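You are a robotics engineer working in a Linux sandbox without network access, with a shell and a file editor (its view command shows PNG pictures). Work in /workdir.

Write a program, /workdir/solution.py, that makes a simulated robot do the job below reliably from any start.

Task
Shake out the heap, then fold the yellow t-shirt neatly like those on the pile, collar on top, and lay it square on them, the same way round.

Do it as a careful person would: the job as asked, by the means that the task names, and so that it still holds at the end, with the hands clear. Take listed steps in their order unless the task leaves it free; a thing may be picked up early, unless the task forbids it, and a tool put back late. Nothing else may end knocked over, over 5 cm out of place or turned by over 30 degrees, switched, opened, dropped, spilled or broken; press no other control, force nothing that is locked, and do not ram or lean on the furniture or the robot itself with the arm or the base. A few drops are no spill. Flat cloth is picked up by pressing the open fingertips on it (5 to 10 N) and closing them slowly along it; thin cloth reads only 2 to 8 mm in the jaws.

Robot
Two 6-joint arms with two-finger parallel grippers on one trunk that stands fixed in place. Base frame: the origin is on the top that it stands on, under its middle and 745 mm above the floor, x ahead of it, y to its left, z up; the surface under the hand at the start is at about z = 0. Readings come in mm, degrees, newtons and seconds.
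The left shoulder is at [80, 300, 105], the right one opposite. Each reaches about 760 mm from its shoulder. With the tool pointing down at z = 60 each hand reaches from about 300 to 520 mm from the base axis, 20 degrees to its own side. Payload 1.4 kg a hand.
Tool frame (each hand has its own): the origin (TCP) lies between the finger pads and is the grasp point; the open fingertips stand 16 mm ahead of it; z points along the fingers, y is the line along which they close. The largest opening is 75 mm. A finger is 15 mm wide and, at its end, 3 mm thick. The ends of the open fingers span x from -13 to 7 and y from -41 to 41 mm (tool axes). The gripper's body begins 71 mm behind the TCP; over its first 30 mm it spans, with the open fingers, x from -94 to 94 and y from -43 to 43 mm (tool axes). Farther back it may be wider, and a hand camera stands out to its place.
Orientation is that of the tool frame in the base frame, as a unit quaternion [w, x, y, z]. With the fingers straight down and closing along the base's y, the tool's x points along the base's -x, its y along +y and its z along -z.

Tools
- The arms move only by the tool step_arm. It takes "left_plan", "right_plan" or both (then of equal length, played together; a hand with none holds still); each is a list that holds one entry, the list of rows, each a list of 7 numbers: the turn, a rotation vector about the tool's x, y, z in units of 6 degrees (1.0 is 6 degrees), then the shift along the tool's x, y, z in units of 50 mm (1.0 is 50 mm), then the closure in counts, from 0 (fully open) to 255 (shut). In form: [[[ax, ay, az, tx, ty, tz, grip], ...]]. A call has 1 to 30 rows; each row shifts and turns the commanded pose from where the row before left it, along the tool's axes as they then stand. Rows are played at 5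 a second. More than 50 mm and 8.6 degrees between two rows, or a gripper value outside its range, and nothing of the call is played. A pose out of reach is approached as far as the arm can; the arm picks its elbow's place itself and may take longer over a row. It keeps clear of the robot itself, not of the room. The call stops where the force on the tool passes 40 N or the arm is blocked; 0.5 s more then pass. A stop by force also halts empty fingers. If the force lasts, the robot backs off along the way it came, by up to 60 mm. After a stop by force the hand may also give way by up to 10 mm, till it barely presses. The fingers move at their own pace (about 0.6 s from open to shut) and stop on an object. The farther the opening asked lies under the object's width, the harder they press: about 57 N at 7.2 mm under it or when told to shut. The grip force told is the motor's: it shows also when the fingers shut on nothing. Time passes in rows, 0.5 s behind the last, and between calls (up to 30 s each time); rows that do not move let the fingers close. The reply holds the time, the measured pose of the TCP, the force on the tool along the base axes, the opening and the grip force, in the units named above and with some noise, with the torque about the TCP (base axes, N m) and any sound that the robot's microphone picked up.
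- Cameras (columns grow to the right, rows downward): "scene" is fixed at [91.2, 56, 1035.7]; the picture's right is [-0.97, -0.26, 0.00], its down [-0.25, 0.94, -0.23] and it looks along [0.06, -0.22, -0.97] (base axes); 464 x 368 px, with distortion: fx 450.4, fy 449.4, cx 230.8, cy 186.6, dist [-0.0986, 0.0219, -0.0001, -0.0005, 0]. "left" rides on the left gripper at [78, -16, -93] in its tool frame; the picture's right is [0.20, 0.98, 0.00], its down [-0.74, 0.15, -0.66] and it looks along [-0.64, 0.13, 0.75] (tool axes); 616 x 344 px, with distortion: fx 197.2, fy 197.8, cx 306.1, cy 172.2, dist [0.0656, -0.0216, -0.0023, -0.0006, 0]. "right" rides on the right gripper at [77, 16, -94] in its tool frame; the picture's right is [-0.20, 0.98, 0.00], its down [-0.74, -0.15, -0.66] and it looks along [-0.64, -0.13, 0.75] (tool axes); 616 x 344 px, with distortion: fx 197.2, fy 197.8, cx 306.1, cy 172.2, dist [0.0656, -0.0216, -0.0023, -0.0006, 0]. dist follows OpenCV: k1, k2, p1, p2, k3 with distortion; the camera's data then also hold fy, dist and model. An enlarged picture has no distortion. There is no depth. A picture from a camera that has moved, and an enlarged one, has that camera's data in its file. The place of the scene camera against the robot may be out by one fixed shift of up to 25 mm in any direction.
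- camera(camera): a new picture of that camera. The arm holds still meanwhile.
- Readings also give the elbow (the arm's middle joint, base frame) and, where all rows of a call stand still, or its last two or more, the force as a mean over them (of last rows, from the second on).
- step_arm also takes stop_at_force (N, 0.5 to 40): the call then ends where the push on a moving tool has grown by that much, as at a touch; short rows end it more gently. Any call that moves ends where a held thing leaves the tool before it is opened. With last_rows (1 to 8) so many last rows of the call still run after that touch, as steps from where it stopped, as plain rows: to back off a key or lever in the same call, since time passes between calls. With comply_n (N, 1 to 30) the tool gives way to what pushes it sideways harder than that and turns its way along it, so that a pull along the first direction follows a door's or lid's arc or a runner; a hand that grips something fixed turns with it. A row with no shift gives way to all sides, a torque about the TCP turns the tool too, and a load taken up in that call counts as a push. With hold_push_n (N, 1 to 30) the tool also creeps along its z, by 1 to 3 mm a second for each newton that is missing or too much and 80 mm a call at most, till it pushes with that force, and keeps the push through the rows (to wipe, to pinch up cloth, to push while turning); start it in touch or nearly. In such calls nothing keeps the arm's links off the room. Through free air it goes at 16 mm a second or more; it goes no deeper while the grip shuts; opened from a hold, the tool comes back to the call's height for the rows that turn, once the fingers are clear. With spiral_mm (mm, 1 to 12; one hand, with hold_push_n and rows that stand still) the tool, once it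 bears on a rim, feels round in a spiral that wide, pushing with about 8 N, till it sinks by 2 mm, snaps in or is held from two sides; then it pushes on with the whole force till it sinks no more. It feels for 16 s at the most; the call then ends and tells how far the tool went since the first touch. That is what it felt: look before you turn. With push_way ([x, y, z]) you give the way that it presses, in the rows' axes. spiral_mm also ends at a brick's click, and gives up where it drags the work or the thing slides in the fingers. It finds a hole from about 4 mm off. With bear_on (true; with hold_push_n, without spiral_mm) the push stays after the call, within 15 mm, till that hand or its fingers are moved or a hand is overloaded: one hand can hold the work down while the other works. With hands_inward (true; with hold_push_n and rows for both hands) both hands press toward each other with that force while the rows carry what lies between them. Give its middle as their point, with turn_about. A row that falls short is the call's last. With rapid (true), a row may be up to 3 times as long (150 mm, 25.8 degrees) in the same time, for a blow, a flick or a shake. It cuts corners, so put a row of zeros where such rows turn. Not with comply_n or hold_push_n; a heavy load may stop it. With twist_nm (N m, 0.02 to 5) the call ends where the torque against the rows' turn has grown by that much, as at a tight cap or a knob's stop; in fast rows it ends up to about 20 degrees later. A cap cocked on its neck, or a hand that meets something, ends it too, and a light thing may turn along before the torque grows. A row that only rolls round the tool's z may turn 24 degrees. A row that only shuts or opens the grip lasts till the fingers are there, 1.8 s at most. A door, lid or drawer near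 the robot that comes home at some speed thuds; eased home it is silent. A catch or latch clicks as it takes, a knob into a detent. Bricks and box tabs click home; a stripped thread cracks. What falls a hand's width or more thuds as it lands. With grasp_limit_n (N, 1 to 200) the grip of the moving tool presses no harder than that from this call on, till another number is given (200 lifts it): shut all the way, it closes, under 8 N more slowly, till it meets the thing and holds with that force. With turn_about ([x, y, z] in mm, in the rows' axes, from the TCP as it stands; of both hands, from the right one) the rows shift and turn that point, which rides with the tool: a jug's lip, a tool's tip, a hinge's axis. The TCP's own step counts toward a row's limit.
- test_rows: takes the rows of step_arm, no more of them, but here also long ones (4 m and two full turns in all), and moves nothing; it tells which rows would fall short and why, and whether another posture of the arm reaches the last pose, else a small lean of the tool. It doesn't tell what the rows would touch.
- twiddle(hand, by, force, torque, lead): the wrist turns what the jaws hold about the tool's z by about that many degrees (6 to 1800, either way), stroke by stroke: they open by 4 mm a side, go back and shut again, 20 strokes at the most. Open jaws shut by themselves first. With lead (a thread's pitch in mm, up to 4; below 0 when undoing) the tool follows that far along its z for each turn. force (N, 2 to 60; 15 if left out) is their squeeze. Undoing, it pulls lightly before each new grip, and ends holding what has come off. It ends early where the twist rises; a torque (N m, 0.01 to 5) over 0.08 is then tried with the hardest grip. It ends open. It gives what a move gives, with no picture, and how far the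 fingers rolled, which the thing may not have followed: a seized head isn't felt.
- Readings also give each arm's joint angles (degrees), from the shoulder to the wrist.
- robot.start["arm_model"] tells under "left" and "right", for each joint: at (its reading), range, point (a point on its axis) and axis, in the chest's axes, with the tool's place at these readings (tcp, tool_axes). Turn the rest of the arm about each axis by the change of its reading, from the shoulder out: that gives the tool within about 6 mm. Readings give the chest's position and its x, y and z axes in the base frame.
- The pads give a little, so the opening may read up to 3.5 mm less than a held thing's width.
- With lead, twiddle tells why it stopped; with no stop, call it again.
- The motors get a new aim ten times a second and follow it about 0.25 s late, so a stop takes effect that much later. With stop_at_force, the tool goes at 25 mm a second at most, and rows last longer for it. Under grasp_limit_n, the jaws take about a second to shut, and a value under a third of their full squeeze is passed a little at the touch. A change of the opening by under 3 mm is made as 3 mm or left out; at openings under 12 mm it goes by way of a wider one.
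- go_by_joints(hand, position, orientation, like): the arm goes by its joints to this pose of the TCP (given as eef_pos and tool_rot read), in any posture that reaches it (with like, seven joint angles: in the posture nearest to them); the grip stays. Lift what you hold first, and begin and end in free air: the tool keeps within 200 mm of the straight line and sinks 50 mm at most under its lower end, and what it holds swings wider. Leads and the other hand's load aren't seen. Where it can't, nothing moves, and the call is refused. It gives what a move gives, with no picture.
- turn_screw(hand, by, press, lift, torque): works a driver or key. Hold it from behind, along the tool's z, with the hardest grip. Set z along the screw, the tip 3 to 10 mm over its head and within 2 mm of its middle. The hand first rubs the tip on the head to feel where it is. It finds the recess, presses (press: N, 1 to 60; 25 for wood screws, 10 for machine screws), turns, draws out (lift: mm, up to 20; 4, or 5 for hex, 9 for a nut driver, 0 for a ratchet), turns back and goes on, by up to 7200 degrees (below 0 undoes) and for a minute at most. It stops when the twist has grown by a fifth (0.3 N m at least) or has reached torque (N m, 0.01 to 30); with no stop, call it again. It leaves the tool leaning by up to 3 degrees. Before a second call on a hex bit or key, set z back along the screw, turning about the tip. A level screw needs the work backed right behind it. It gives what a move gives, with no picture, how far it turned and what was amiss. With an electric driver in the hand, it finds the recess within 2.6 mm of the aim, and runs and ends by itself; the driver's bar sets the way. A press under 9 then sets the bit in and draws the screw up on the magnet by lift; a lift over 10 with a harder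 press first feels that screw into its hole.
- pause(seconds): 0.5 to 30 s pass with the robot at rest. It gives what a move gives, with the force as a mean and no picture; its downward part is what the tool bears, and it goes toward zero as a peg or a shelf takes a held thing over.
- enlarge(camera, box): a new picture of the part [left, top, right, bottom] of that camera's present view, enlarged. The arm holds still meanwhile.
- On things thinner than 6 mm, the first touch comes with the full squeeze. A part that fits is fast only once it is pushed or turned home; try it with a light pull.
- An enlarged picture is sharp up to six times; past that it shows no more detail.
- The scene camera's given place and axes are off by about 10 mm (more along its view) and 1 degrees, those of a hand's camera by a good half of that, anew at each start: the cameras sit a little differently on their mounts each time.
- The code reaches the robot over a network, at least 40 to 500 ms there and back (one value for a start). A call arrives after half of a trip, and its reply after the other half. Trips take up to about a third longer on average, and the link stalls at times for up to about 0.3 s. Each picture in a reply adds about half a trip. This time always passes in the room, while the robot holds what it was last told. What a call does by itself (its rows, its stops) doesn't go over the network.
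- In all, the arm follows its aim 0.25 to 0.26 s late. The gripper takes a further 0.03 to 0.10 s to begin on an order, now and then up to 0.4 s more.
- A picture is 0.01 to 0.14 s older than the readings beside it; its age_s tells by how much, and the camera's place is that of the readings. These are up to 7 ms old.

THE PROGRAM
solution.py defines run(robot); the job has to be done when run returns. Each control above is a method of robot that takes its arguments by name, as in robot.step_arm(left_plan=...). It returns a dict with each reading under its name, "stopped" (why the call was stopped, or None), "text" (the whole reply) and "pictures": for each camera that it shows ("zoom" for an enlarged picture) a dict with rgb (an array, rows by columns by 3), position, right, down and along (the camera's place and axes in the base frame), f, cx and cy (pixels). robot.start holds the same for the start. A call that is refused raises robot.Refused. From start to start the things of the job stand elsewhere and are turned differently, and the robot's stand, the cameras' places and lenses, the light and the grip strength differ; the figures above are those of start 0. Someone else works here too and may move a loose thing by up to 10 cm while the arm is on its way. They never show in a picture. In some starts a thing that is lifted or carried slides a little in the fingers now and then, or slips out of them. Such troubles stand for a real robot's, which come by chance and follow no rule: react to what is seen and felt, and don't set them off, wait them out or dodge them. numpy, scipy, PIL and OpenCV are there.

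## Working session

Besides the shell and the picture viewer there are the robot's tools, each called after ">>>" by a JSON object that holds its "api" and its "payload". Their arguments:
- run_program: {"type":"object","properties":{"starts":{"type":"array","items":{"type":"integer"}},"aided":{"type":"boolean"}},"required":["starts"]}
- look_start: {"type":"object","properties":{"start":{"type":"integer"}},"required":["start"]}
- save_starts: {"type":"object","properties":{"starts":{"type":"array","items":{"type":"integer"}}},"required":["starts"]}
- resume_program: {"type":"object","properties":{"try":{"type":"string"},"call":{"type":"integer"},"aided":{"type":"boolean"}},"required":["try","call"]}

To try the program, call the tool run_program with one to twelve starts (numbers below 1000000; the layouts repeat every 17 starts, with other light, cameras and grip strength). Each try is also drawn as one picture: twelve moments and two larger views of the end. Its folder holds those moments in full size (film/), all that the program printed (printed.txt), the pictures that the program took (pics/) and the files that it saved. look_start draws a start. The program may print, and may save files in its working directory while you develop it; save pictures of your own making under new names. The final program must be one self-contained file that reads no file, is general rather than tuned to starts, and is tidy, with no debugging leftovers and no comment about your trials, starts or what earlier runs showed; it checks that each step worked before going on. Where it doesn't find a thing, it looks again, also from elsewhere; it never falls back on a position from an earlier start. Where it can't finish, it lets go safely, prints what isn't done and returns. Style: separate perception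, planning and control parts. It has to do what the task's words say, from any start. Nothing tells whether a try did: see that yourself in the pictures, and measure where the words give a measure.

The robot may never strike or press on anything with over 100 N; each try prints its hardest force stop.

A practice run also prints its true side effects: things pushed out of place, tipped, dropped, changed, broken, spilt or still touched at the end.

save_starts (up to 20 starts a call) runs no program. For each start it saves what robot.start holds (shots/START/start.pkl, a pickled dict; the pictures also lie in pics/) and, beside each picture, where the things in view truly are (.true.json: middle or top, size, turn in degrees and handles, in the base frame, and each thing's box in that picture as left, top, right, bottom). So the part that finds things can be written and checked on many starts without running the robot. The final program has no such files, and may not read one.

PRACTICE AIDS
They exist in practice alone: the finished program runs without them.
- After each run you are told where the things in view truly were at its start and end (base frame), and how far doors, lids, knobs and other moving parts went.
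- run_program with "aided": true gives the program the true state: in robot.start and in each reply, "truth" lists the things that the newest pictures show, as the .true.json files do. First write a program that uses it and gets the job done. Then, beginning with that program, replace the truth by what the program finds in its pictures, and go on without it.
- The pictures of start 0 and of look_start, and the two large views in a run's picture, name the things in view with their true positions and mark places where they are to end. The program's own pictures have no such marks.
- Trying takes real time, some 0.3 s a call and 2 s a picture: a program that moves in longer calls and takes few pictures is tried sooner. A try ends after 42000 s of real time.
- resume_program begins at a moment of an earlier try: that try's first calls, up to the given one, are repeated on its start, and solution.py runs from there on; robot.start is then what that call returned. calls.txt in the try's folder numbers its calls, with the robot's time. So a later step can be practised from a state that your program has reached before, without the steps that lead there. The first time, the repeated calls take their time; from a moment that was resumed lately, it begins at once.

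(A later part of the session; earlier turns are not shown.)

```bash
cd /workdir; cat src/e_arms.py src/h_moves.py
```

```text
from c_reach import *
# =============================================================================
# Control: the arms
# =============================================================================


class Arms:
    """Keeps the commanded poses of both hands and plays planned paths."""

    def __init__(self, robot):
        self.robot = robot
        self.cell = Cell()
        self.reading = robot.start
        self.aim = {hand: self.read(hand) for hand in SIDE}
        self.now = {hand: self.true_pose(hand, self.aim[hand], 0.0) for hand in SIDE}
        self.opening = {hand: OPEN for hand in SIDE}
        self.way_back = {}

    def read(self, hand):
        """The TCP and the tool's axes as the motors tell them."""
        return (np.array(self.reading[hand + "_eef_pos"]),
                Rotation.from_quat(self.reading[hand + "_tool_rot"], scalar_first=True).as_matrix())

    def true_pose(self, hand, tool, near_spin):
        return pose_from_axes(*offset_tool(hand, *tool, self.cell.offsets[hand]), near_spin)

    def measured(self, hand):
        return self.true_pose(hand, self.read(hand), self.now[hand][3])

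    def set_offsets(self, offsets):
        self.cell.offsets = offsets
        self.now = {hand: self.true_pose(hand, self.aim[hand], self.now[hand][3]) for hand in SIDE}

    def gap(self, hand):
        return self.reading[hand + "_finger_gap"]

    def holds(self, hand):
        return self.opening[hand] == 0 and self.gap(hand) >= EMPTY_GAP

    def force(self, hand):
        return np.array(self.reading[hand + "_contact_force"])

    def move(self, keys, pace=70.0, firm=(), opening=None, turn_pace=20.0, **options):
        """Moves the hands through their key poses, `pace` mm a row."""
        paths = self.cell.rows(self.now, keys, firm, pace, turn_pace)
        if paths is None:
            raise NoWay(f"no clear path for the {' and '.join(keys)} hand")
        self.play(paths, opening, **options)

    def play(self, paths, opening=None, **options):
        """Plays paths that begin at the present poses; `opening` gives a hand one opening, or one a row."""
        count = len(next(iter(paths.values()))) - 1
        gaps = {hand: np.broadcast_to((opening or {}).get(hand, self.opening[hand]), count) for hand in paths}
        done, restarts, holding = 0, 0, list(filter(self.holds, paths))
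        while done < count:
            part = {hand: np.vstack([self.now[hand], path[done + 1:done + 25]]) for hand, path in paths.items()}
            played, trouble = self.send(part, {hand: gaps[hand][done:done + 24] for hand in paths}, options)
            done += played
            self.way_back = {hand: np.vstack([self.now[hand], path[max(done - 1, 0)::-1]]) for hand, path in paths.items()}
            if any(self.opening[hand] == 0 and not self.holds(hand) for hand in holding):
                raise Slipped("the shirt slipped from the fingers")
            if trouble and "left the tool" in trouble and restarts < 5:
                restarts += 1
            elif trouble and "stop_at_force" in options:
                return
            elif trouble and "out of reach" in trouble and restarts < 5:
                restarts, done = restarts + 1, done + 1
            elif trouble:
                if "blocked" in trouble:
                    self.send({hand: path[:3] for hand, path in self.way_back.items()},
                              {hand: np.full(2, self.opening[hand]) for hand in paths}, {})
                raise (Bumped if "force" in trouble or "blocked" in trouble else Setback)(trouble)

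    def send(self, paths, gaps, options):
        """One call of step_arm: gives the number of rows that were played in full, and what cut it short."""
        cuts = np.ceil(spacing(paths, 140.0, 18.0) * 0.8 + 1e-6)
        for path in paths.values():
            turns = Rotation.from_matrix(tool_axes(path))
            cuts = np.maximum.reduce([cuts, np.ceil(np.degrees((turns[:-1].inv() * turns[1:]).magnitude()) / 23.5),
                                      np.ceil(np.linalg.norm(np.diff(path[:, :3], axis=0), axis=1) / 140.0)])
        cuts = cuts[np.cumsum(cuts) <= 30]
        ticks = np.interp(np.arange(cuts.sum() + 1), np.r_[0, np.cumsum(cuts)], np.arange(len(cuts) + 1))
        rows, aims = {}, {}
        for hand, path in paths.items():
            path = resample(path, ticks)
            points, axes = offset_tool(hand, path[:, :3], tool_axes(path), -self.cell.offsets[hand])
            points[0], axes[0] = self.aim[hand]
            aims[hand], turns = (points[-1], axes[-1]), Rotation.from_matrix(axes)
            rows[hand] = np.c_[(turns[:-1].inv() * turns[1:]).as_rotvec(degrees=True) / 6.0,
                               turns[:-1].inv().apply(np.diff(points, axis=0)) / 50.0,
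                               np.round(255 * (1 - np.clip(gaps[hand][ticks[:-1].astype(int)] / OPEN, 0, 1)))]
        every = np.vstack(list(rows.values()))
        if np.linalg.norm(every[:, :3], axis=1).max() > 1.42 or np.linalg.norm(every[:, 3:6], axis=1).max() > 0.99:
            options = dict(options, rapid=True)
        self.reading = self.robot.step_arm(**{hand + "_plan": [part.tolist()] for hand, part in rows.items()}, **options)
        short = [line for line in self.reading["text"].splitlines() if "out of reach" in line]
        trouble = self.reading["stopped"] or (short[0] if short else None)
        played = len(cuts)
        if trouble:
            row = re.search(r"row (\d+)", trouble)
            played = int(ticks[min(int(row.group(1)), len(ticks) - 1) - 1]) if row else played - 1
        for hand, path in paths.items():
            self.aim[hand] = self.read(hand) if trouble else aims[hand]
            self.now[hand] = self.measured(hand) if trouble else path[played].copy()
            self.opening[hand] = float(gaps[hand][min(played, len(cuts) - 1)])
        return played, trouble

    def grip(self, opening, **options):
        self.play({hand: np.tile(self.now[hand], (2, 1)) for hand in opening}, opening, **options)

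    def settle(self, hand):
        """Sets the robot's aim to the pose kept here, from which it has crept while pushing."""
        tcp, axes = self.aim[hand]
        try:
            self.reading = self.robot.go_by_joints(
                hand=hand, position=tcp.tolist(), orientation=Rotation.from_matrix(axes).as_quat(scalar_first=True).tolist(),
                like=self.reading[hand + "_joint angles"])
        except self.robot.Refused as refusal:
            self.robot.note('refused', refusal)  # DEV
            self.aim[hand] = (self.read(hand)[0], axes)
            self.now[hand] = self.true_pose(hand, self.aim[hand], self.now[hand][3])
from f_station import *
# =============================================================================
# Control: handling the cloth and the pile
# =============================================================================

PILE_PRESS, TABLE_PRESS, STUCK = 25.0, 5.0, 14.0


def stiffness(hand, point):
    """How many newtons the fingertips press for each mm that they are aimed below the table."""
    return np.interp(np.linalg.norm(point[:2] - foot(hand)), [170, 260, 350, 450, 560], [4.5, 2.8, 2.4, 1.8, 1.0])


class Handler:
    """Pinches cloth, and hangs, lays and carries it; slides the pile."""

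    def __init__(self, station):
        self.station, self.arms, self.cell = station, station.arms, station.cell
        self.alarmed = False

    def press(self, poses, force, opening=None):
        """Sets the fingertips down at these poses, pressing with about that force."""
        arms, stiff = self.arms, {hand: stiffness(hand, p) for hand, p in poses.items()}
        paths = {hand: np.vstack([arms.now[hand], (arms.now[hand] + p) / 2, p + np.c_[[14, 5, 2 - force / stiff[hand]]] * UP])
                 for hand, p in poses.items()}
        for _ in range(4):
            with contextlib.suppress(Bumped):
                arms.play(paths, opening)
            amiss = {hand: force - arms.force(hand)[2] for hand in poses}
            paths = {hand: arms.now[hand] - np.c_[[0, min(0.8 * lack / stiff[hand], 6)]] * UP
                     for hand, lack in amiss.items() if not -5 < lack < 3.5}
            if not paths:
                return

    def hover(self, poses, opening, height=135.0):
        """Brings the hands over these poses."""
        for paths in approach(self.cell, self.arms.now, poses, height):
            self.arms.play(paths, opening)

    def lag(self, hand, grip):
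        """How far the fingertips trail their aim in the direction of the grip's sweep, as a shift that would make up for it."""
        aim = self.arms.now[hand]
        inward = -grip.sense(aim[3]) * direction(aim[3] + 90)
        return (tips_of(aim) - tips_of(self.arms.measured(hand)))[:2] @ inward, np.r_[inward, np.zeros(4)]

    def shut(self, grips, paths, opening):
        """Shuts the fingers along the paths; where the sweeping one sticks to the table, it is eased until it slides."""
        arms, scoops = self.arms, [hand for hand in paths if grips[hand].sweep]
        paths = {hand: path - path[0] + arms.now[hand] for hand, path in paths.items()}
        before = {hand: self.lag(hand, grips[hand])[0] for hand in scoops}
        arms.play({hand: path[:3] for hand, path in paths.items()}, {hand: opening[hand] * CLOSING[1:3, 0] for hand in paths})
        for _ in range(3):
            easing = {}
            for hand in scoops:
                lag, inward = self.lag(hand, grips[hand])
                short = lag - before[hand] - (arms.now[hand] - paths[hand][2]) @ inward
                self.station.robot.note('mid', hand, round(before[hand], 1), round(lag, 1), 'short', round(short, 1), arms.force(hand), arms.gap(hand))  # DEV
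                if short > STUCK:
                    rise = 0.35 * max(arms.force(hand)[2], 6) / stiffness(hand, arms.now[hand])
                    easing[hand] = arms.now[hand] + np.c_[[0, 0.7, 1]] * rise * UP + np.c_[[0, 0, 0.4]] * short * inward
            if not easing:
                break
            arms.play(easing)
        fade = np.linspace(1, [0, 0, 0.5, 0, 0, 0], len(CLOSING) - 2)
        arms.play({hand: path[2:] + fade * (arms.now[hand] - path[2]) for hand, path in paths.items()},
                  {hand: opening[hand] * CLOSING[3:, 0] for hand in paths})

    def pinch(self, grips, closed):
        """Closes the fingers along the table; a hand that gets too few layers tries once more, farther in."""
        arms, hands = self.arms, list(grips)
        paths = {hand: grip.closing(closed[hand]) for hand, grip in grips.items()}
        opening = {hand: grip.width(closed[hand]) for hand, grip in grips.items()}
        middle = np.mean([grip.point for grip in grips.values()], 0)
        for force in (11.0, 13.0):
            landing = {hand: paths[hand][0] for hand in hands}
            if force > 11:
                arms.grip({hand: max(arms.gap(hand), 12.0) for hand in hands})
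                self.station.rise(hands, 25.0)
                self.hover(landing, opening, 0.0)
            self.press(landing, force)
            with contextlib.suppress(Bumped):
                self.shut(grips, {hand: paths[hand] for hand in hands}, opening)
            for hand in hands:
                grip, lag = grips[hand], self.lag(hand, grips[hand])[0]
                self.station.robot.note('pinched', hand, type(grip).__name__, round(grip.opening), 'lag', round(lag, 1), 'gap', arms.gap(hand), tips_of(arms.measured(hand)) - np.r_[grip.point, 0])  # DEV
                inward = 4 * unit(middle - grip.point) - 5 * grip.outward
                more_dip = np.clip((12 - lag) / 4, -2.5, 2.5) * (grip.dip > 0)
                paths[hand] = grip.closing(closed[hand] + np.r_[inward, np.zeros(4)], more_dip)
                opening[hand] += 12.0
            hands = [hand for hand in hands if not arms.holds(hand) or arms.gap(hand) < grips[hand].gap]
            if not hands:
                return
        if any(not arms.holds(hand) or arms.gap(hand) < 0.6 * grips[hand].gap for hand in hands):
            with contextlib.suppress(Slipped):
                self.station.rise(grips, 14.0)
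            self.let_go({hand: grip.outward for hand, grip in grips.items()}, gently=True)
            raise Missed("the fingers did not catch the cloth")

    def take(self, ways, cloth):
        """Makes the pinch of the first of these ways that the hands can get to, and gives that way."""
        for way in ways:
            grips, closed = way[:2]
            try:
                self.hover({hand: grip.closing(closed[hand])[0] for hand, grip in grips.items()},
                           {hand: grip.width(closed[hand]) for hand, grip in grips.items()})
            except NoWay:
                continue
            self.alarmed = not self.alarmed and cloth.has_left(self.station.scene())
            if self.alarmed:
                raise Missed("the shirt has been moved")
            self.station.robot.note('take', closed, {h: p[-1] for h, p in way[2].items()})  # DEV
            self.pinch(grips, closed)
            self.station.robot.probe('pinched', closed)  # DEV
            return way
        raise NoWay("the hands cannot get to the cloth")

    def let_go(self, ways, gently=False):
        """Opens the fingers so that only the one on the given side moves, strokes the cloth down that way, and lifts them.

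        Done `gently`, the stroke is shorter and climbs, so that it does not push what lies underneath.
        """
        arms = self.arms
        slipped = [arms.gap(hand) for hand in ways]  # DEV
        self.station.robot.probe('held', ways, True)  # DEV
        for opening in (38 if gently else 48, 34, 20, 8):
            keys = {hand: leaving(arms.now[hand], way, opening, 10.0 * gently) for hand, way in ways.items()}
            opened = {hand: np.linspace(arms.now[hand], poses[0], 4) for hand, poses in keys.items()}
            paths = self.cell.rows({**arms.now, **{hand: poses[0] for hand, poses in keys.items()}},
                                   {hand: poses[1:] for hand, poses in keys.items()}, (), 22.0, 20.0)
            if paths and self.cell.worst_strain(arms.now, opened) < 1.3:
                break
        arms.play(opened, {hand: max(opening, 30) * np.array([0.4, 0.75, 1.0]) + arms.gap(hand) for hand in ways})
        self.station.robot.note('opened', opening, slipped)  # DEV
        self.station.robot.probe('opened', ways)  # DEV
        if paths:
            arms.play(paths)
        else:
            self.station.rise(ways)

    def put_down(self):
        """Lowers what the hands may still hold, and lets go of it."""
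        arms = self.arms
        hands = list(filter(arms.holds, SIDE))
        if not hands:
            return
        if max(arms.now[hand][2] for hand in hands) > 150:
            with contextlib.suppress(NoWay):
                self.station.park([hand for hand in SIDE if hand not in hands])
            with contextlib.suppress(NoWay, Slipped):
                arms.play(draping(self.cell, arms.now, hands))
        with contextlib.suppress(Slipped):
            self.station.rise(hands, min(PILE_TOP + 50 - min(arms.now[hand][2] for hand in hands), -1.0))
        arms.grip({hand: 40.0 for hand in hands})
        self.station.rise(hands)

    def carry(self, options, cloth, pace=45.0, gently=False):
        """Makes the first set of simultaneous moves that can be made; if the cloth slips, it is taken back to where it lay."""
        grips, _, paths, courses = self.take((way for moves in options for way in carries(self.cell, self.arms.now, moves, pace)), cloth)
        better = {hand: corrected(path, grips[hand], courses[hand], tips_of(self.arms.measured(hand))[:2]) for hand, path in paths.items()}
        for share in (1.0, 0.5):
            blend = {hand: path + share * (better[hand] - path) for hand, path in paths.items()}
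            if self.cell.worst_strain(self.arms.now, blend) < 1.5:
                paths = blend
                self.station.robot.note('corrected', share, {h: (better[h] - p)[-1, :2] for h, p in paths.items()})  # DEV
                break
        try:
            if self.station.robot.stage == '5' and V.get('peek'):  # DEV
                z = next(iter(paths.values()))[:, 2]; high = np.flatnonzero(z > z.max() - 14); at = 0  # DEV
                for k, cut in enumerate((high[0], high[-1], np.flatnonzero(z > 150)[-1])):  # DEV
                    if cut > at: self.arms.play({h: p[at:cut + 1] for h, p in paths.items()}); at = cut  # DEV
                    self.station.robot.probe(f'way{k}', paths, True)  # DEV
                paths = {h: p[at:] for h, p in paths.items()}  # DEV
            self.arms.play(paths)
        except (Slipped, Bumped) as trouble:
            with contextlib.suppress(Slipped, Bumped):
                self.arms.play(self.arms.way_back)
            self.let_go({hand: grip.outward for hand, grip in grips.items()}, gently=True)
            raise Missed(trouble)
        self.let_go({hand: unit(course[-1, :2] - course[-2, :2]) for hand, course in courses.items()}, gently)

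    def stretch(self, hang, widest):
        """Draws the raised hands apart until the cloth is taut."""
        hang.span = widest
        with contextlib.suppress(NoWay):
            self.arms.move(sequence(hang.aloft(*hang.top)), pace=10, stop_at_force=7)
        left, right = (tips_of(self.arms.measured(hand)) for hand in SIDE)
        hang.span = np.linalg.norm(left - right) - 12

    def shake_out(self, pairs, cloth, lay):
        """Holds the cloth up by the first pair of grips that can be made, shakes it and lays it out."""
        ways = (way for grips in pairs for way in lifts(self.cell, self.arms.now, grips, lay.widest))
        _, _, paths, hang = self.take(ways, cloth)
        try:
            self.arms.play(paths)
            if lay.widest:
                self.stretch(hang, lay.widest)
            self.station.robot.note('span', hang.span)  # DEV
            self.arms.play(hang.laying(self.arms.now, lay))
        except Setback as trouble:
            self.put_down()
            raise Slipped(trouble)
        self.let_go({hand: direction(lay.stroke * side) for hand, side in SIDE.items()})

    def drag(self, hand, path):
        """Presses the open fingers on the pile and takes it along the path, making up for the arm's give; tells where it got to."""
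        arms = self.arms
        self.hover({hand: path[0]}, {hand: OPEN}, 190.0)
        with contextlib.suppress(Bumped):
            arms.play({hand: np.linspace(arms.now[hand], path[0], 4)})
            arms.play({hand: np.vstack([np.tile(path[0], (7, 1)), path])}, hold_push_n=PILE_PRESS)
            for _ in range(2):
                lag = path[-1, :2] - arms.measured(hand)[:2]
                if np.linalg.norm(lag) > 10:
                    self.push_by(hand, lag)
            self.push_by(hand, arms.measured(hand)[:2] - arms.now[hand][:2])
        reached = tips_of(arms.measured(hand))[:2]
        self.station.rise([hand], 65.0)
        arms.settle(hand)
        return reached

    def push_by(self, hand, shift):
        shares = np.linspace(0, 1, 2 + int(np.linalg.norm(shift) / 15))[:, None]
        self.arms.play({hand: self.arms.now[hand] + shares * np.r_[shift, np.zeros(4)]}, hold_push_n=PILE_PRESS)

    def push(self, hand, path, way):
        """Slides the shut fingertips along the table, pressing harder when they ride up, and takes them back before they rise."""
        arms = self.arms
        self.hover({hand: path[0] + 70 * UP}, {hand: 0.0}, 190.0)
        self.press({hand: path[0]}, TABLE_PRESS + 2)
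        self.station.robot.note('down', tips_of(arms.measured(hand)), arms.force(hand))  # DEV
        level = min(tips_of(arms.measured(hand))[2], 2.0)
        with contextlib.suppress(Bumped):
            for first in range(0, len(path) - 1, 5):
                part, risen = path[first:first + 6], np.clip(tips_of(arms.measured(hand))[2] - level - 1, 0, 4)
                self.station.robot.note('part', tips_of(arms.measured(hand)), arms.force(hand))  # DEV
                sinking = np.minimum(np.arange(len(part)), 1)[:, None] * risen * UP
                arms.play({hand: part - part[0] + arms.now[hand] - sinking}, hold_push_n=float(TABLE_PRESS + risen))
        self.station.robot.note('pushed', tips_of(arms.measured(hand)), tips_of(path[-1]), arms.measured(hand)[3:], path[-1, 3:], arms.force(hand))  # DEV
        self.station.robot.probe('pushed', [hand])  # DEV
        arms.play({hand: arms.now[hand] + np.c_[[0, 15, 35, 45]] * np.r_[-way, 0.4, 0, 0, 0]})
        self.station.rise([hand], 100.0)
        arms.settle(hand)
```

```bash
cd /workdir; cat src/g_shirt.py src/f_station.py
```

```text
from b_sight import *
# =============================================================================
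# Perception: the shirt's shape
# =============================================================================
# Points of a shirt are (u, v): u runs from the hem to the collar, v across from the middle.

LENGTH, HALF_WIDTH = 437.0, 159.0
HALF_OUTLINE = np.array([(0, HALF_WIDTH), (257, HALF_WIDTH), (255, 201), (333, 243), (392, 139), (426, 61), (LENGTH, 50),
                         (426, 28), (423, 0)])
FLOWER, CUFF, EDGE_HEIGHT = np.array([290.0, 0.0]), np.array([300.0, 240.0]), 3.0
SIDE_FOLD, HEM_FOLD, CROSS_FOLD, PILE_TOP = 85.0, 72.0, 210.0, 50.0
FOLDED_MIDDLE, FOLDED_SIZE = np.array([(CROSS_FOLD + LENGTH) / 2, 0.0]), np.array([LENGTH - CROSS_FOLD, 188.0])


class Frame:
    """A place and a heading on the table."""

    def __init__(self, point, heading, local=(0.0, 0.0)):
        self.origin, self.heading = point - turned(local, heading), float(heading)

    def place(self, points):
        return self.origin + turned(points, self.heading)

    def local(self, points):
        return turned(np.asarray(points) - self.origin, -self.heading)

    def way(self, local):
        return unit(turned(local, self.heading))


def fold_line(u):
    """The v of a side's fold: inside the pile's edge, and more so at the hem, since the cloth spreads when it is turned over."""
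    return np.interp(u, [0, 280], [HEM_FOLD, SIDE_FOLD])


def pattern(sides=(), start=0.0, end=LENGTH, line=fold_line):
    """Points round a shirt whose `sides` (1, -1) are folded in, and of which u = `start` to `end` is left."""
    mask = np.zeros((500, 460), np.uint8)
    cv2.fillPoly(mask, [(np.vstack([HALF_OUTLINE, HALF_OUTLINE[::-1] * [1, -1]]) + [10, 250]).astype(np.int32)], 1)
    mask[:, :int(start) + 10] = mask[:, int(end) + 11:] = 0
    for side in sides:
        mask[(np.arange(500)[:, None] - 250) * side > line(np.arange(460) - 10)] = 0
    return cv2.findContours(mask, cv2.RETR_EXTERNAL, cv2.CHAIN_APPROX_NONE)[0][0][::8, 0] - [10.0, 250.0]


STRIP, FOLDED = pattern((1, -1)), pattern((1, -1), CROSS_FOLD)
PILED = FOLDED_MIDDLE + 0.96 * (pattern((1, -1), CROSS_FOLD, line=lambda u: FOLDED_SIZE[1] / 2 + 0 * u) - FOLDED_MIDDLE)
SKIRT = pattern()[pattern()[:, 0] < 220]


def match(patch, points, guess, shift=80, turn=25, pivot=None):
    """The frame near `guess` that lays a pattern's points on the outline, and the share of them that lie on it."""
    middle = points.mean(0) if pivot is None else pivot
    steps = np.arange(-shift, shift + 1, 10.0)
    places = guess.place(middle) + np.stack(np.meshgrid(steps, steps), -1).reshape(-1, 2)
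    trials = []
    for heading in guess.heading + np.arange(-turn, turn + 1, 5.0):
        laid = places[:, None] + turned(points - middle, heading)
        score = np.where(lookup(patch.seen, laid), np.exp(-(lookup(patch.inside, laid) / 12)**2), 0.5).mean(1)
        trials.append((score.max(), *places[score.argmax()], heading))

    def misses(values):
        cells = Frame(values[:2], values[2], middle).place(shown) - MAP_ORIGIN
        return ndimage.map_coordinates(patch.inside, cells.T, float, order=1, mode="nearest")

    values = np.array(max(trials)[1:])
    shown = points[lookup(patch.seen, Frame(values[:2], values[2], middle).place(points))]
    if len(shown) < len(points) / 4:
        return guess, 0.0
    values = least_squares(misses, values, loss="cauchy", f_scale=6.0, x_scale=[3.0, 3.0, 1.0]).x
    return Frame(values[:2], wrap(values[2]), middle), float((abs(misses(values)) < 10).mean())


def has_seam(cloth, frame):
    """Whether a darker line runs along the edge that the frame takes for the hem."""
    edge = np.array([cloth.edge(frame.place([0, v]), frame.way([-1, 0]), 3.0, 25.0) for v in range(-130, 131, 10)])
    points = edge[:, None, None] + turned(np.stack(np.meshgrid(range(2, 32), range(-4, 5, 2)), -1), frame.heading)
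    green = cv2.GaussianBlur(cloth.rgb[..., 1].astype(np.float32), (0, 0), 0.8)
    shade = ndimage.map_coordinates(green, np.moveaxis(points - MAP_ORIGIN, -1, 0), order=1).mean(1)
    dips = np.minimum(shade[:, :-8], shade[:, 8:]) / np.maximum(shade[:, 4:-4], 1) - 1
    return np.median(ndimage.maximum_filter1d(dips, 3, axis=1), 0).max() > 0.04


def find_skirt(cloth, guess):
    """The frame of a shirt whose hem and lower flanks lie flat, or None."""
    found = [match(cloth, SKIRT, guess, 40, 10)]
    found += [match(cloth, SKIRT, Frame(cloth.centre, heading, SKIRT.mean(0)), 180, 45) for heading in range(0, 360, 90)]
    found = [(frame, fit) for frame, fit in found if fit > 0.7 and lookup(cloth.inside, frame.place(SKIRT.mean(0))) > 40]
    return max(found, key=lambda one: one[1] + 0.35 * has_seam(cloth, one[0]))[0] if found else None


def without_fold(side):
    """The part of the outline that stays where it is when that side is folded in."""
    points = pattern([side])
    return points[points[:, 1] * side < fold_line(points[:, 0]) - 8]


def without_corner(points, side):
    return points[(points[:, 0] > 180) | (points[:, 1] * side < 0)]


def lies_spread(cloth, frame, side):
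    """Whether the hem's corner and the sleeve on that side lie spread out, as far as they are seen."""
    points = frame.place(np.array([(22, HALF_WIDTH - 27), (80, HALF_WIDTH - 21), (305, 190)]) * [1, side])
    return ((lookup(cloth.inside, points) > 0) | ~lookup(cloth.seen, points)).all()


def flat_edge(cloth, frame):
    """Points on the outline of the shirt's lower part, which lies flat, and the outward directions there."""
    outline = ndimage.gaussian_filter1d(cloth.outline, 2, axis=0, mode="wrap")
    (u, v), chosen = frame.local(outline).T, ndimage.minimum_filter1d(lookup(cloth.seen, outline), 20, mode="wrap")
    hem, flank = (abs(u) < 15) & (abs(v) < HALF_WIDTH - 15), (abs(abs(v) - HALF_WIDTH) < 12) & (u > 15) & (u < 160)
    chosen = np.flatnonzero(chosen & (hem | flank))[::6]
    outward = turned(np.where(hem[:, None], [-1, 0], np.sign(v)[:, None] * [0, 1]), frame.heading)
    return at_height(outline[chosen], EDGE_HEIGHT), at_height(outward[chosen], 0.0)


def patch_in(view, colour, z):
    """The area and the middle of the patch of that colour, taken to lie at height z."""
    try:
        top = Cloth([TableMap([view], z)], colour)
    except Setback:
        return 0.0, None
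    return top.area, top.centre


def folded_frame(top, guess=None):
    """The frame of a folded shirt that lies face up, by its outline and its print or a guess, and how well it fits."""
    if top.flower is not None:
        return match(top, PILED, Frame(top.flower, 0.0, FLOWER), 10, 180, FLOWER)
    if guess is None:
        raise Setback("the print of the folded shirt does not show")
    return match(top, PILED, Frame(top.centre, guess.heading, FOLDED_MIDDLE), 20, 30)


def margins(top, pile):
    """By how much a shirt reaches beyond the pile's fold, first flank, collar and second flank; slivers do not count."""
    core = pile.local(np.argwhere(top.inside >= min(10, top.inside.max())) + MAP_ORIGIN)
    low, high = np.percentile(core, [0.3, 99.7], axis=0) - FOLDED_MIDDLE
    return np.r_[-low, high] + 10 - np.tile(FOLDED_SIZE / 2, 2)
from d_calib import *
from e_arms import *
from i_plans import *
# =============================================================================
# Control: looking and calibrating
# =============================================================================

GLANCES = ((380, 320, 90, 40), (360, 310, 105, 45), (380, 280, 45, 20))
SPOTS = ((385, 250, None), (370, 250, -90), (460, 240, 0), (470, 180, None), (430, 110, 80), (480, -40, -40),
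         (320, -130, 30), (270, 30, -20), (380, 20, -90))


class Station:
    """The robot's senses and its basic moves."""

    def __init__(self, robot):
        self.robot = robot
        self.arms = Arms(robot)
        self.cell = self.arms.cell
        self.calibration = Calibration(View(robot.start["pictures"]["scene"]))

    def travel(self, targets, height=130.0, opening=None):
        """Brings empty hands to new poses over the top of what lies on the table."""
        for more in (0.0, 60.0):
            legs = self.cell.route(self.arms.now, targets, height + more)
            if legs is None:
                break
            with contextlib.suppress(Bumped):
                for paths in legs:
                    self.arms.play(paths, opening)
                return
        raise NoWay(f"no clear path for the {' and '.join(targets)} hand")

    def rise(self, hands, height=60.0):
        """Moves the hands straight up, or down if the height is below 0, as far as there is room."""
        for share in (1.0, 0.6, 0.3):
            with contextlib.suppress(NoWay):
                return self.arms.move({hand: [self.arms.now[hand] + share * height * UP] for hand in hands}, pace=20.0)

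    def park(self, hands=tuple(SIDE)):
        away = {hand: park_pose(hand) for hand in hands if abs(self.arms.now[hand] - park_pose(hand)).max() > 25}
        if away:
            self.travel(away)

    def stand_clear(self, hand):
        """Takes both hands away from the pile while it stands before this one."""
        self.travel({hand: pose([300, 480 * SIDE[hand]], 170, 40 * SIDE[hand], 20), OTHER[hand]: park_pose(OTHER[hand])}, 170)

    def withdraw(self):
        self.travel({hand: park_pose(hand) + 100 * (side == self.cell.open_side) * UP for hand, side in SIDE.items()}, 170,
                    dict.fromkeys(SIDE, OPEN))

    def other_arm(self, hand):
        return self.cell.obstacle(OTHER[hand], self.arms.now[OTHER[hand]])

    def picture(self, camera):
        return self.robot.camera(camera=camera)["pictures"][camera]

    def scene(self):
        return self.calibration.scene_view(self.picture("scene"))

    def zoom(self, scene, middle, scale):
        half = scene.size / scale / 2
        middle = np.clip(middle, half, scene.size - half)
        box = [int(round(v)) for v in (*(middle - half), *(middle + half))]
        return self.calibration.scene_view(self.robot.enlarge(camera="scene", box=box)["pictures"]["zoom"])

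    def hand_view(self, hand):
        return self.calibration.hand_view(self.picture(hand), hand, self.arms.read(hand), self.arms.gap(hand))

    def view_from_above(self, hand, point, radius=PILE_RADIUS):
        for target in viewing_poses(self.cell, hand, point, radius, self.other_arm(hand)):
            with contextlib.suppress(NoWay):
                self.travel({hand: target}, 190, {hand: 0.0})
                return self.hand_view(hand)
        raise NoWay("the hand's camera cannot get over what it should see")

    def scene_map(self, colour, z, scale=3.2):
        """The level z, from the scene picture and enlarged tiles of the shirt of that colour."""
        scene = self.scene()
        pixels = scene.pixels(at_height(Cloth([TableMap([scene], z)], colour).outline, z))
        low, high = np.maximum(pixels.min(0) - 6, 0), np.minimum(pixels.max(0) + 6, scene.size)
        counts = np.ceil((high - low) / (scene.size / scale - 3)).astype(int)
        tiles = [self.zoom(scene, low + (high - low) * (np.array(tile) + 0.5) / counts, scale) for tile in np.ndindex(*counts)]
        return TableMap([scene, *tiles], z)

    def look(self, z=4.0):
        """The yellow shirt on the table; a hand's camera shows what the scene camera's view cuts off."""
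        self.park()
        maps = [self.scene_map(yellow, z)]
        cloth = Cloth(maps)
        for _ in range(2):
            cut = cloth.outline[largest_patch(~lookup(cloth.seen, cloth.outline))]
            if len(cut) < 25:
                break
            point = cut.mean(0) + 30 * unit(cut.mean(0) - cloth.centre)
            hand = "left" if point[1] + 100 * self.cell.open_side > 0 else "right"
            with contextlib.suppress(NoWay):
                maps.append(TableMap([self.view_from_above(hand, point, 70.0)], z))
                cloth = Cloth(maps)
                self.park()
        return cloth

    def look_at_pile(self, hand, place, colour, z):
        """The top shirt of the pile near a place; that hand's camera shows what the scene camera cannot."""
        maps, rim = [], place + PILE_RADIUS * direction(np.arange(0, 360, 30)).T
        if abs(place[1]) < 380:
            with contextlib.suppress(Setback):
                self.stand_clear(hand)
                maps.append(self.scene_map(colour, z))
        if not maps or not lookup(maps[0].seen, rim).all():
            maps.append(TableMap([self.view_from_above(hand, place)], z))
        return Cloth(maps, colour)

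    def spot_pile(self):
        """Glances to both sides with the hand cameras; gives the hand on the pile's side and about where the pile is."""
        for x, y, spin, way in GLANCES:
            self.travel({hand: np.array([x, y * side, 150, spin * side, *(60 * direction(way * side))])
                         for hand, side in SIDE.items()})
            found = {hand: patch_in(View(self.picture(hand)), pink, PILE_TOP + 20) for hand in SIDE}
            self.robot.note('spotted', found)  # DEV
            hand = max(found, key=lambda hand: found[hand][0])
            if found[hand][0] > 3000:
                way = found[hand][1] - foot(hand)
                return hand, foot(hand) + np.clip(np.linalg.norm(way), 300, 400) * unit(way)
        raise Setback("the pile is nowhere to be seen")

    def touch_table(self, hand):
        """Lowers the shut fingers until they meet the table."""
        above = self.arms.now[hand] - (tips_of(self.arms.now[hand])[2] - 34) * UP
        if self.arms.now[hand][2] > above[2] + 10:
            self.arms.move({hand: [above]}, pace=20.0, firm=[0])
        self.arms.play({hand: above - np.linspace(0, tips_of(above)[2] + 16, 12)[:, None] * UP}, stop_at_force=6)
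        tcp, axes = self.arms.read(hand)
        if self.arms.reading["stopped"] and tcp[2] + FINGERTIP * axes[2, 2] < 30:
            self.calibration.add_touch(hand, (tcp, axes))

    def sight_fingertips(self, hand, scene):
        tool, tip = self.arms.read(hand), tips_of(self.arms.now[hand])
        if scene.shows(tip, 4):
            zoom = self.zoom(scene, scene.pixels(tip), 4.5)
            pixel = find_fingertips(zoom, *tool)
            if pixel is not None:
                self.calibration.add_sighting(hand, tool, zoom.rays(pixel)[0])

    def calibrate(self, pile):
        """Shows the fingertips to the scene camera and touches the table with them, clear of shirt and pile."""
        self.park()
        scene = self.scene()
        cloth = Cloth([TableMap([scene])])
        for hand, side in SIDE.items():
            for x, y, way in SPOTS:
                spot = np.array([x, y * side])
                bare = lookup(cloth.inside, spot) < -85
                tip = np.array([*spot, (36.0 if way is None else 70.0) if bare else 150.0])
                if way is None:
                    target = on_tips(pose(spot, tip[2], bearing(spot - foot(hand)), 6.0)) if bare else None
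                else:
                    target = showing_pose(self.cell, hand, tip, way * side, scene.position, self.other_arm(hand))
                if target is None:
                    continue
                balls = self.cell.obstacle(hand, target)[0]
                over = np.maximum(lookup(cloth.inside, balls) + 30, PILE_RADIUS - np.linalg.norm(balls[:, :2] - pile, axis=1))
                if bare and ((balls[:, 2] - BALL_RADII < 100) & (over + BALL_RADII > 0))[:-1].any():
                    bare, target = False, target + (150.0 - tip[2]) * UP
                with contextlib.suppress(Setback):
                    self.travel({hand: target}, opening={hand: 0.0})
                    if way is not None:
                        self.sight_fingertips(hand, scene)
                    if bare:
                        self.touch_table(hand)
            self.park([hand])
        self.calibration.fit()
        self.arms.set_offsets(self.calibration.offsets)

    def survey(self, cloth, frame, count):
        """Betters the calibration by looking at the shirt's flat edge with the hands' cameras."""
        points, outward = flat_edge(cloth, frame)
        if len(points) < 25:
            return
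        shots = {hand: [] for hand in SIDE}
        for hand in SIDE:
            for target in survey_poses(self.cell, hand, self.arms.now, points, outward, count):
                with contextlib.suppress(NoWay):
                    self.travel({hand: target}, 90, {hand: OPEN})
                    shots[hand].append((self.arms.read(hand), self.picture(hand)))
            self.park([hand])
        self.calibration.add_survey(shots, points, outward)
        self.arms.set_offsets(self.calibration.offsets)
        self.robot.keep('state', self.cell.offsets, self.calibration.values)  # DEV
        self.robot.note('survey', [len(e) for e in self.calibration.evidence.values()], self.calibration.values * Calibration.SPREAD)  # DEV
```

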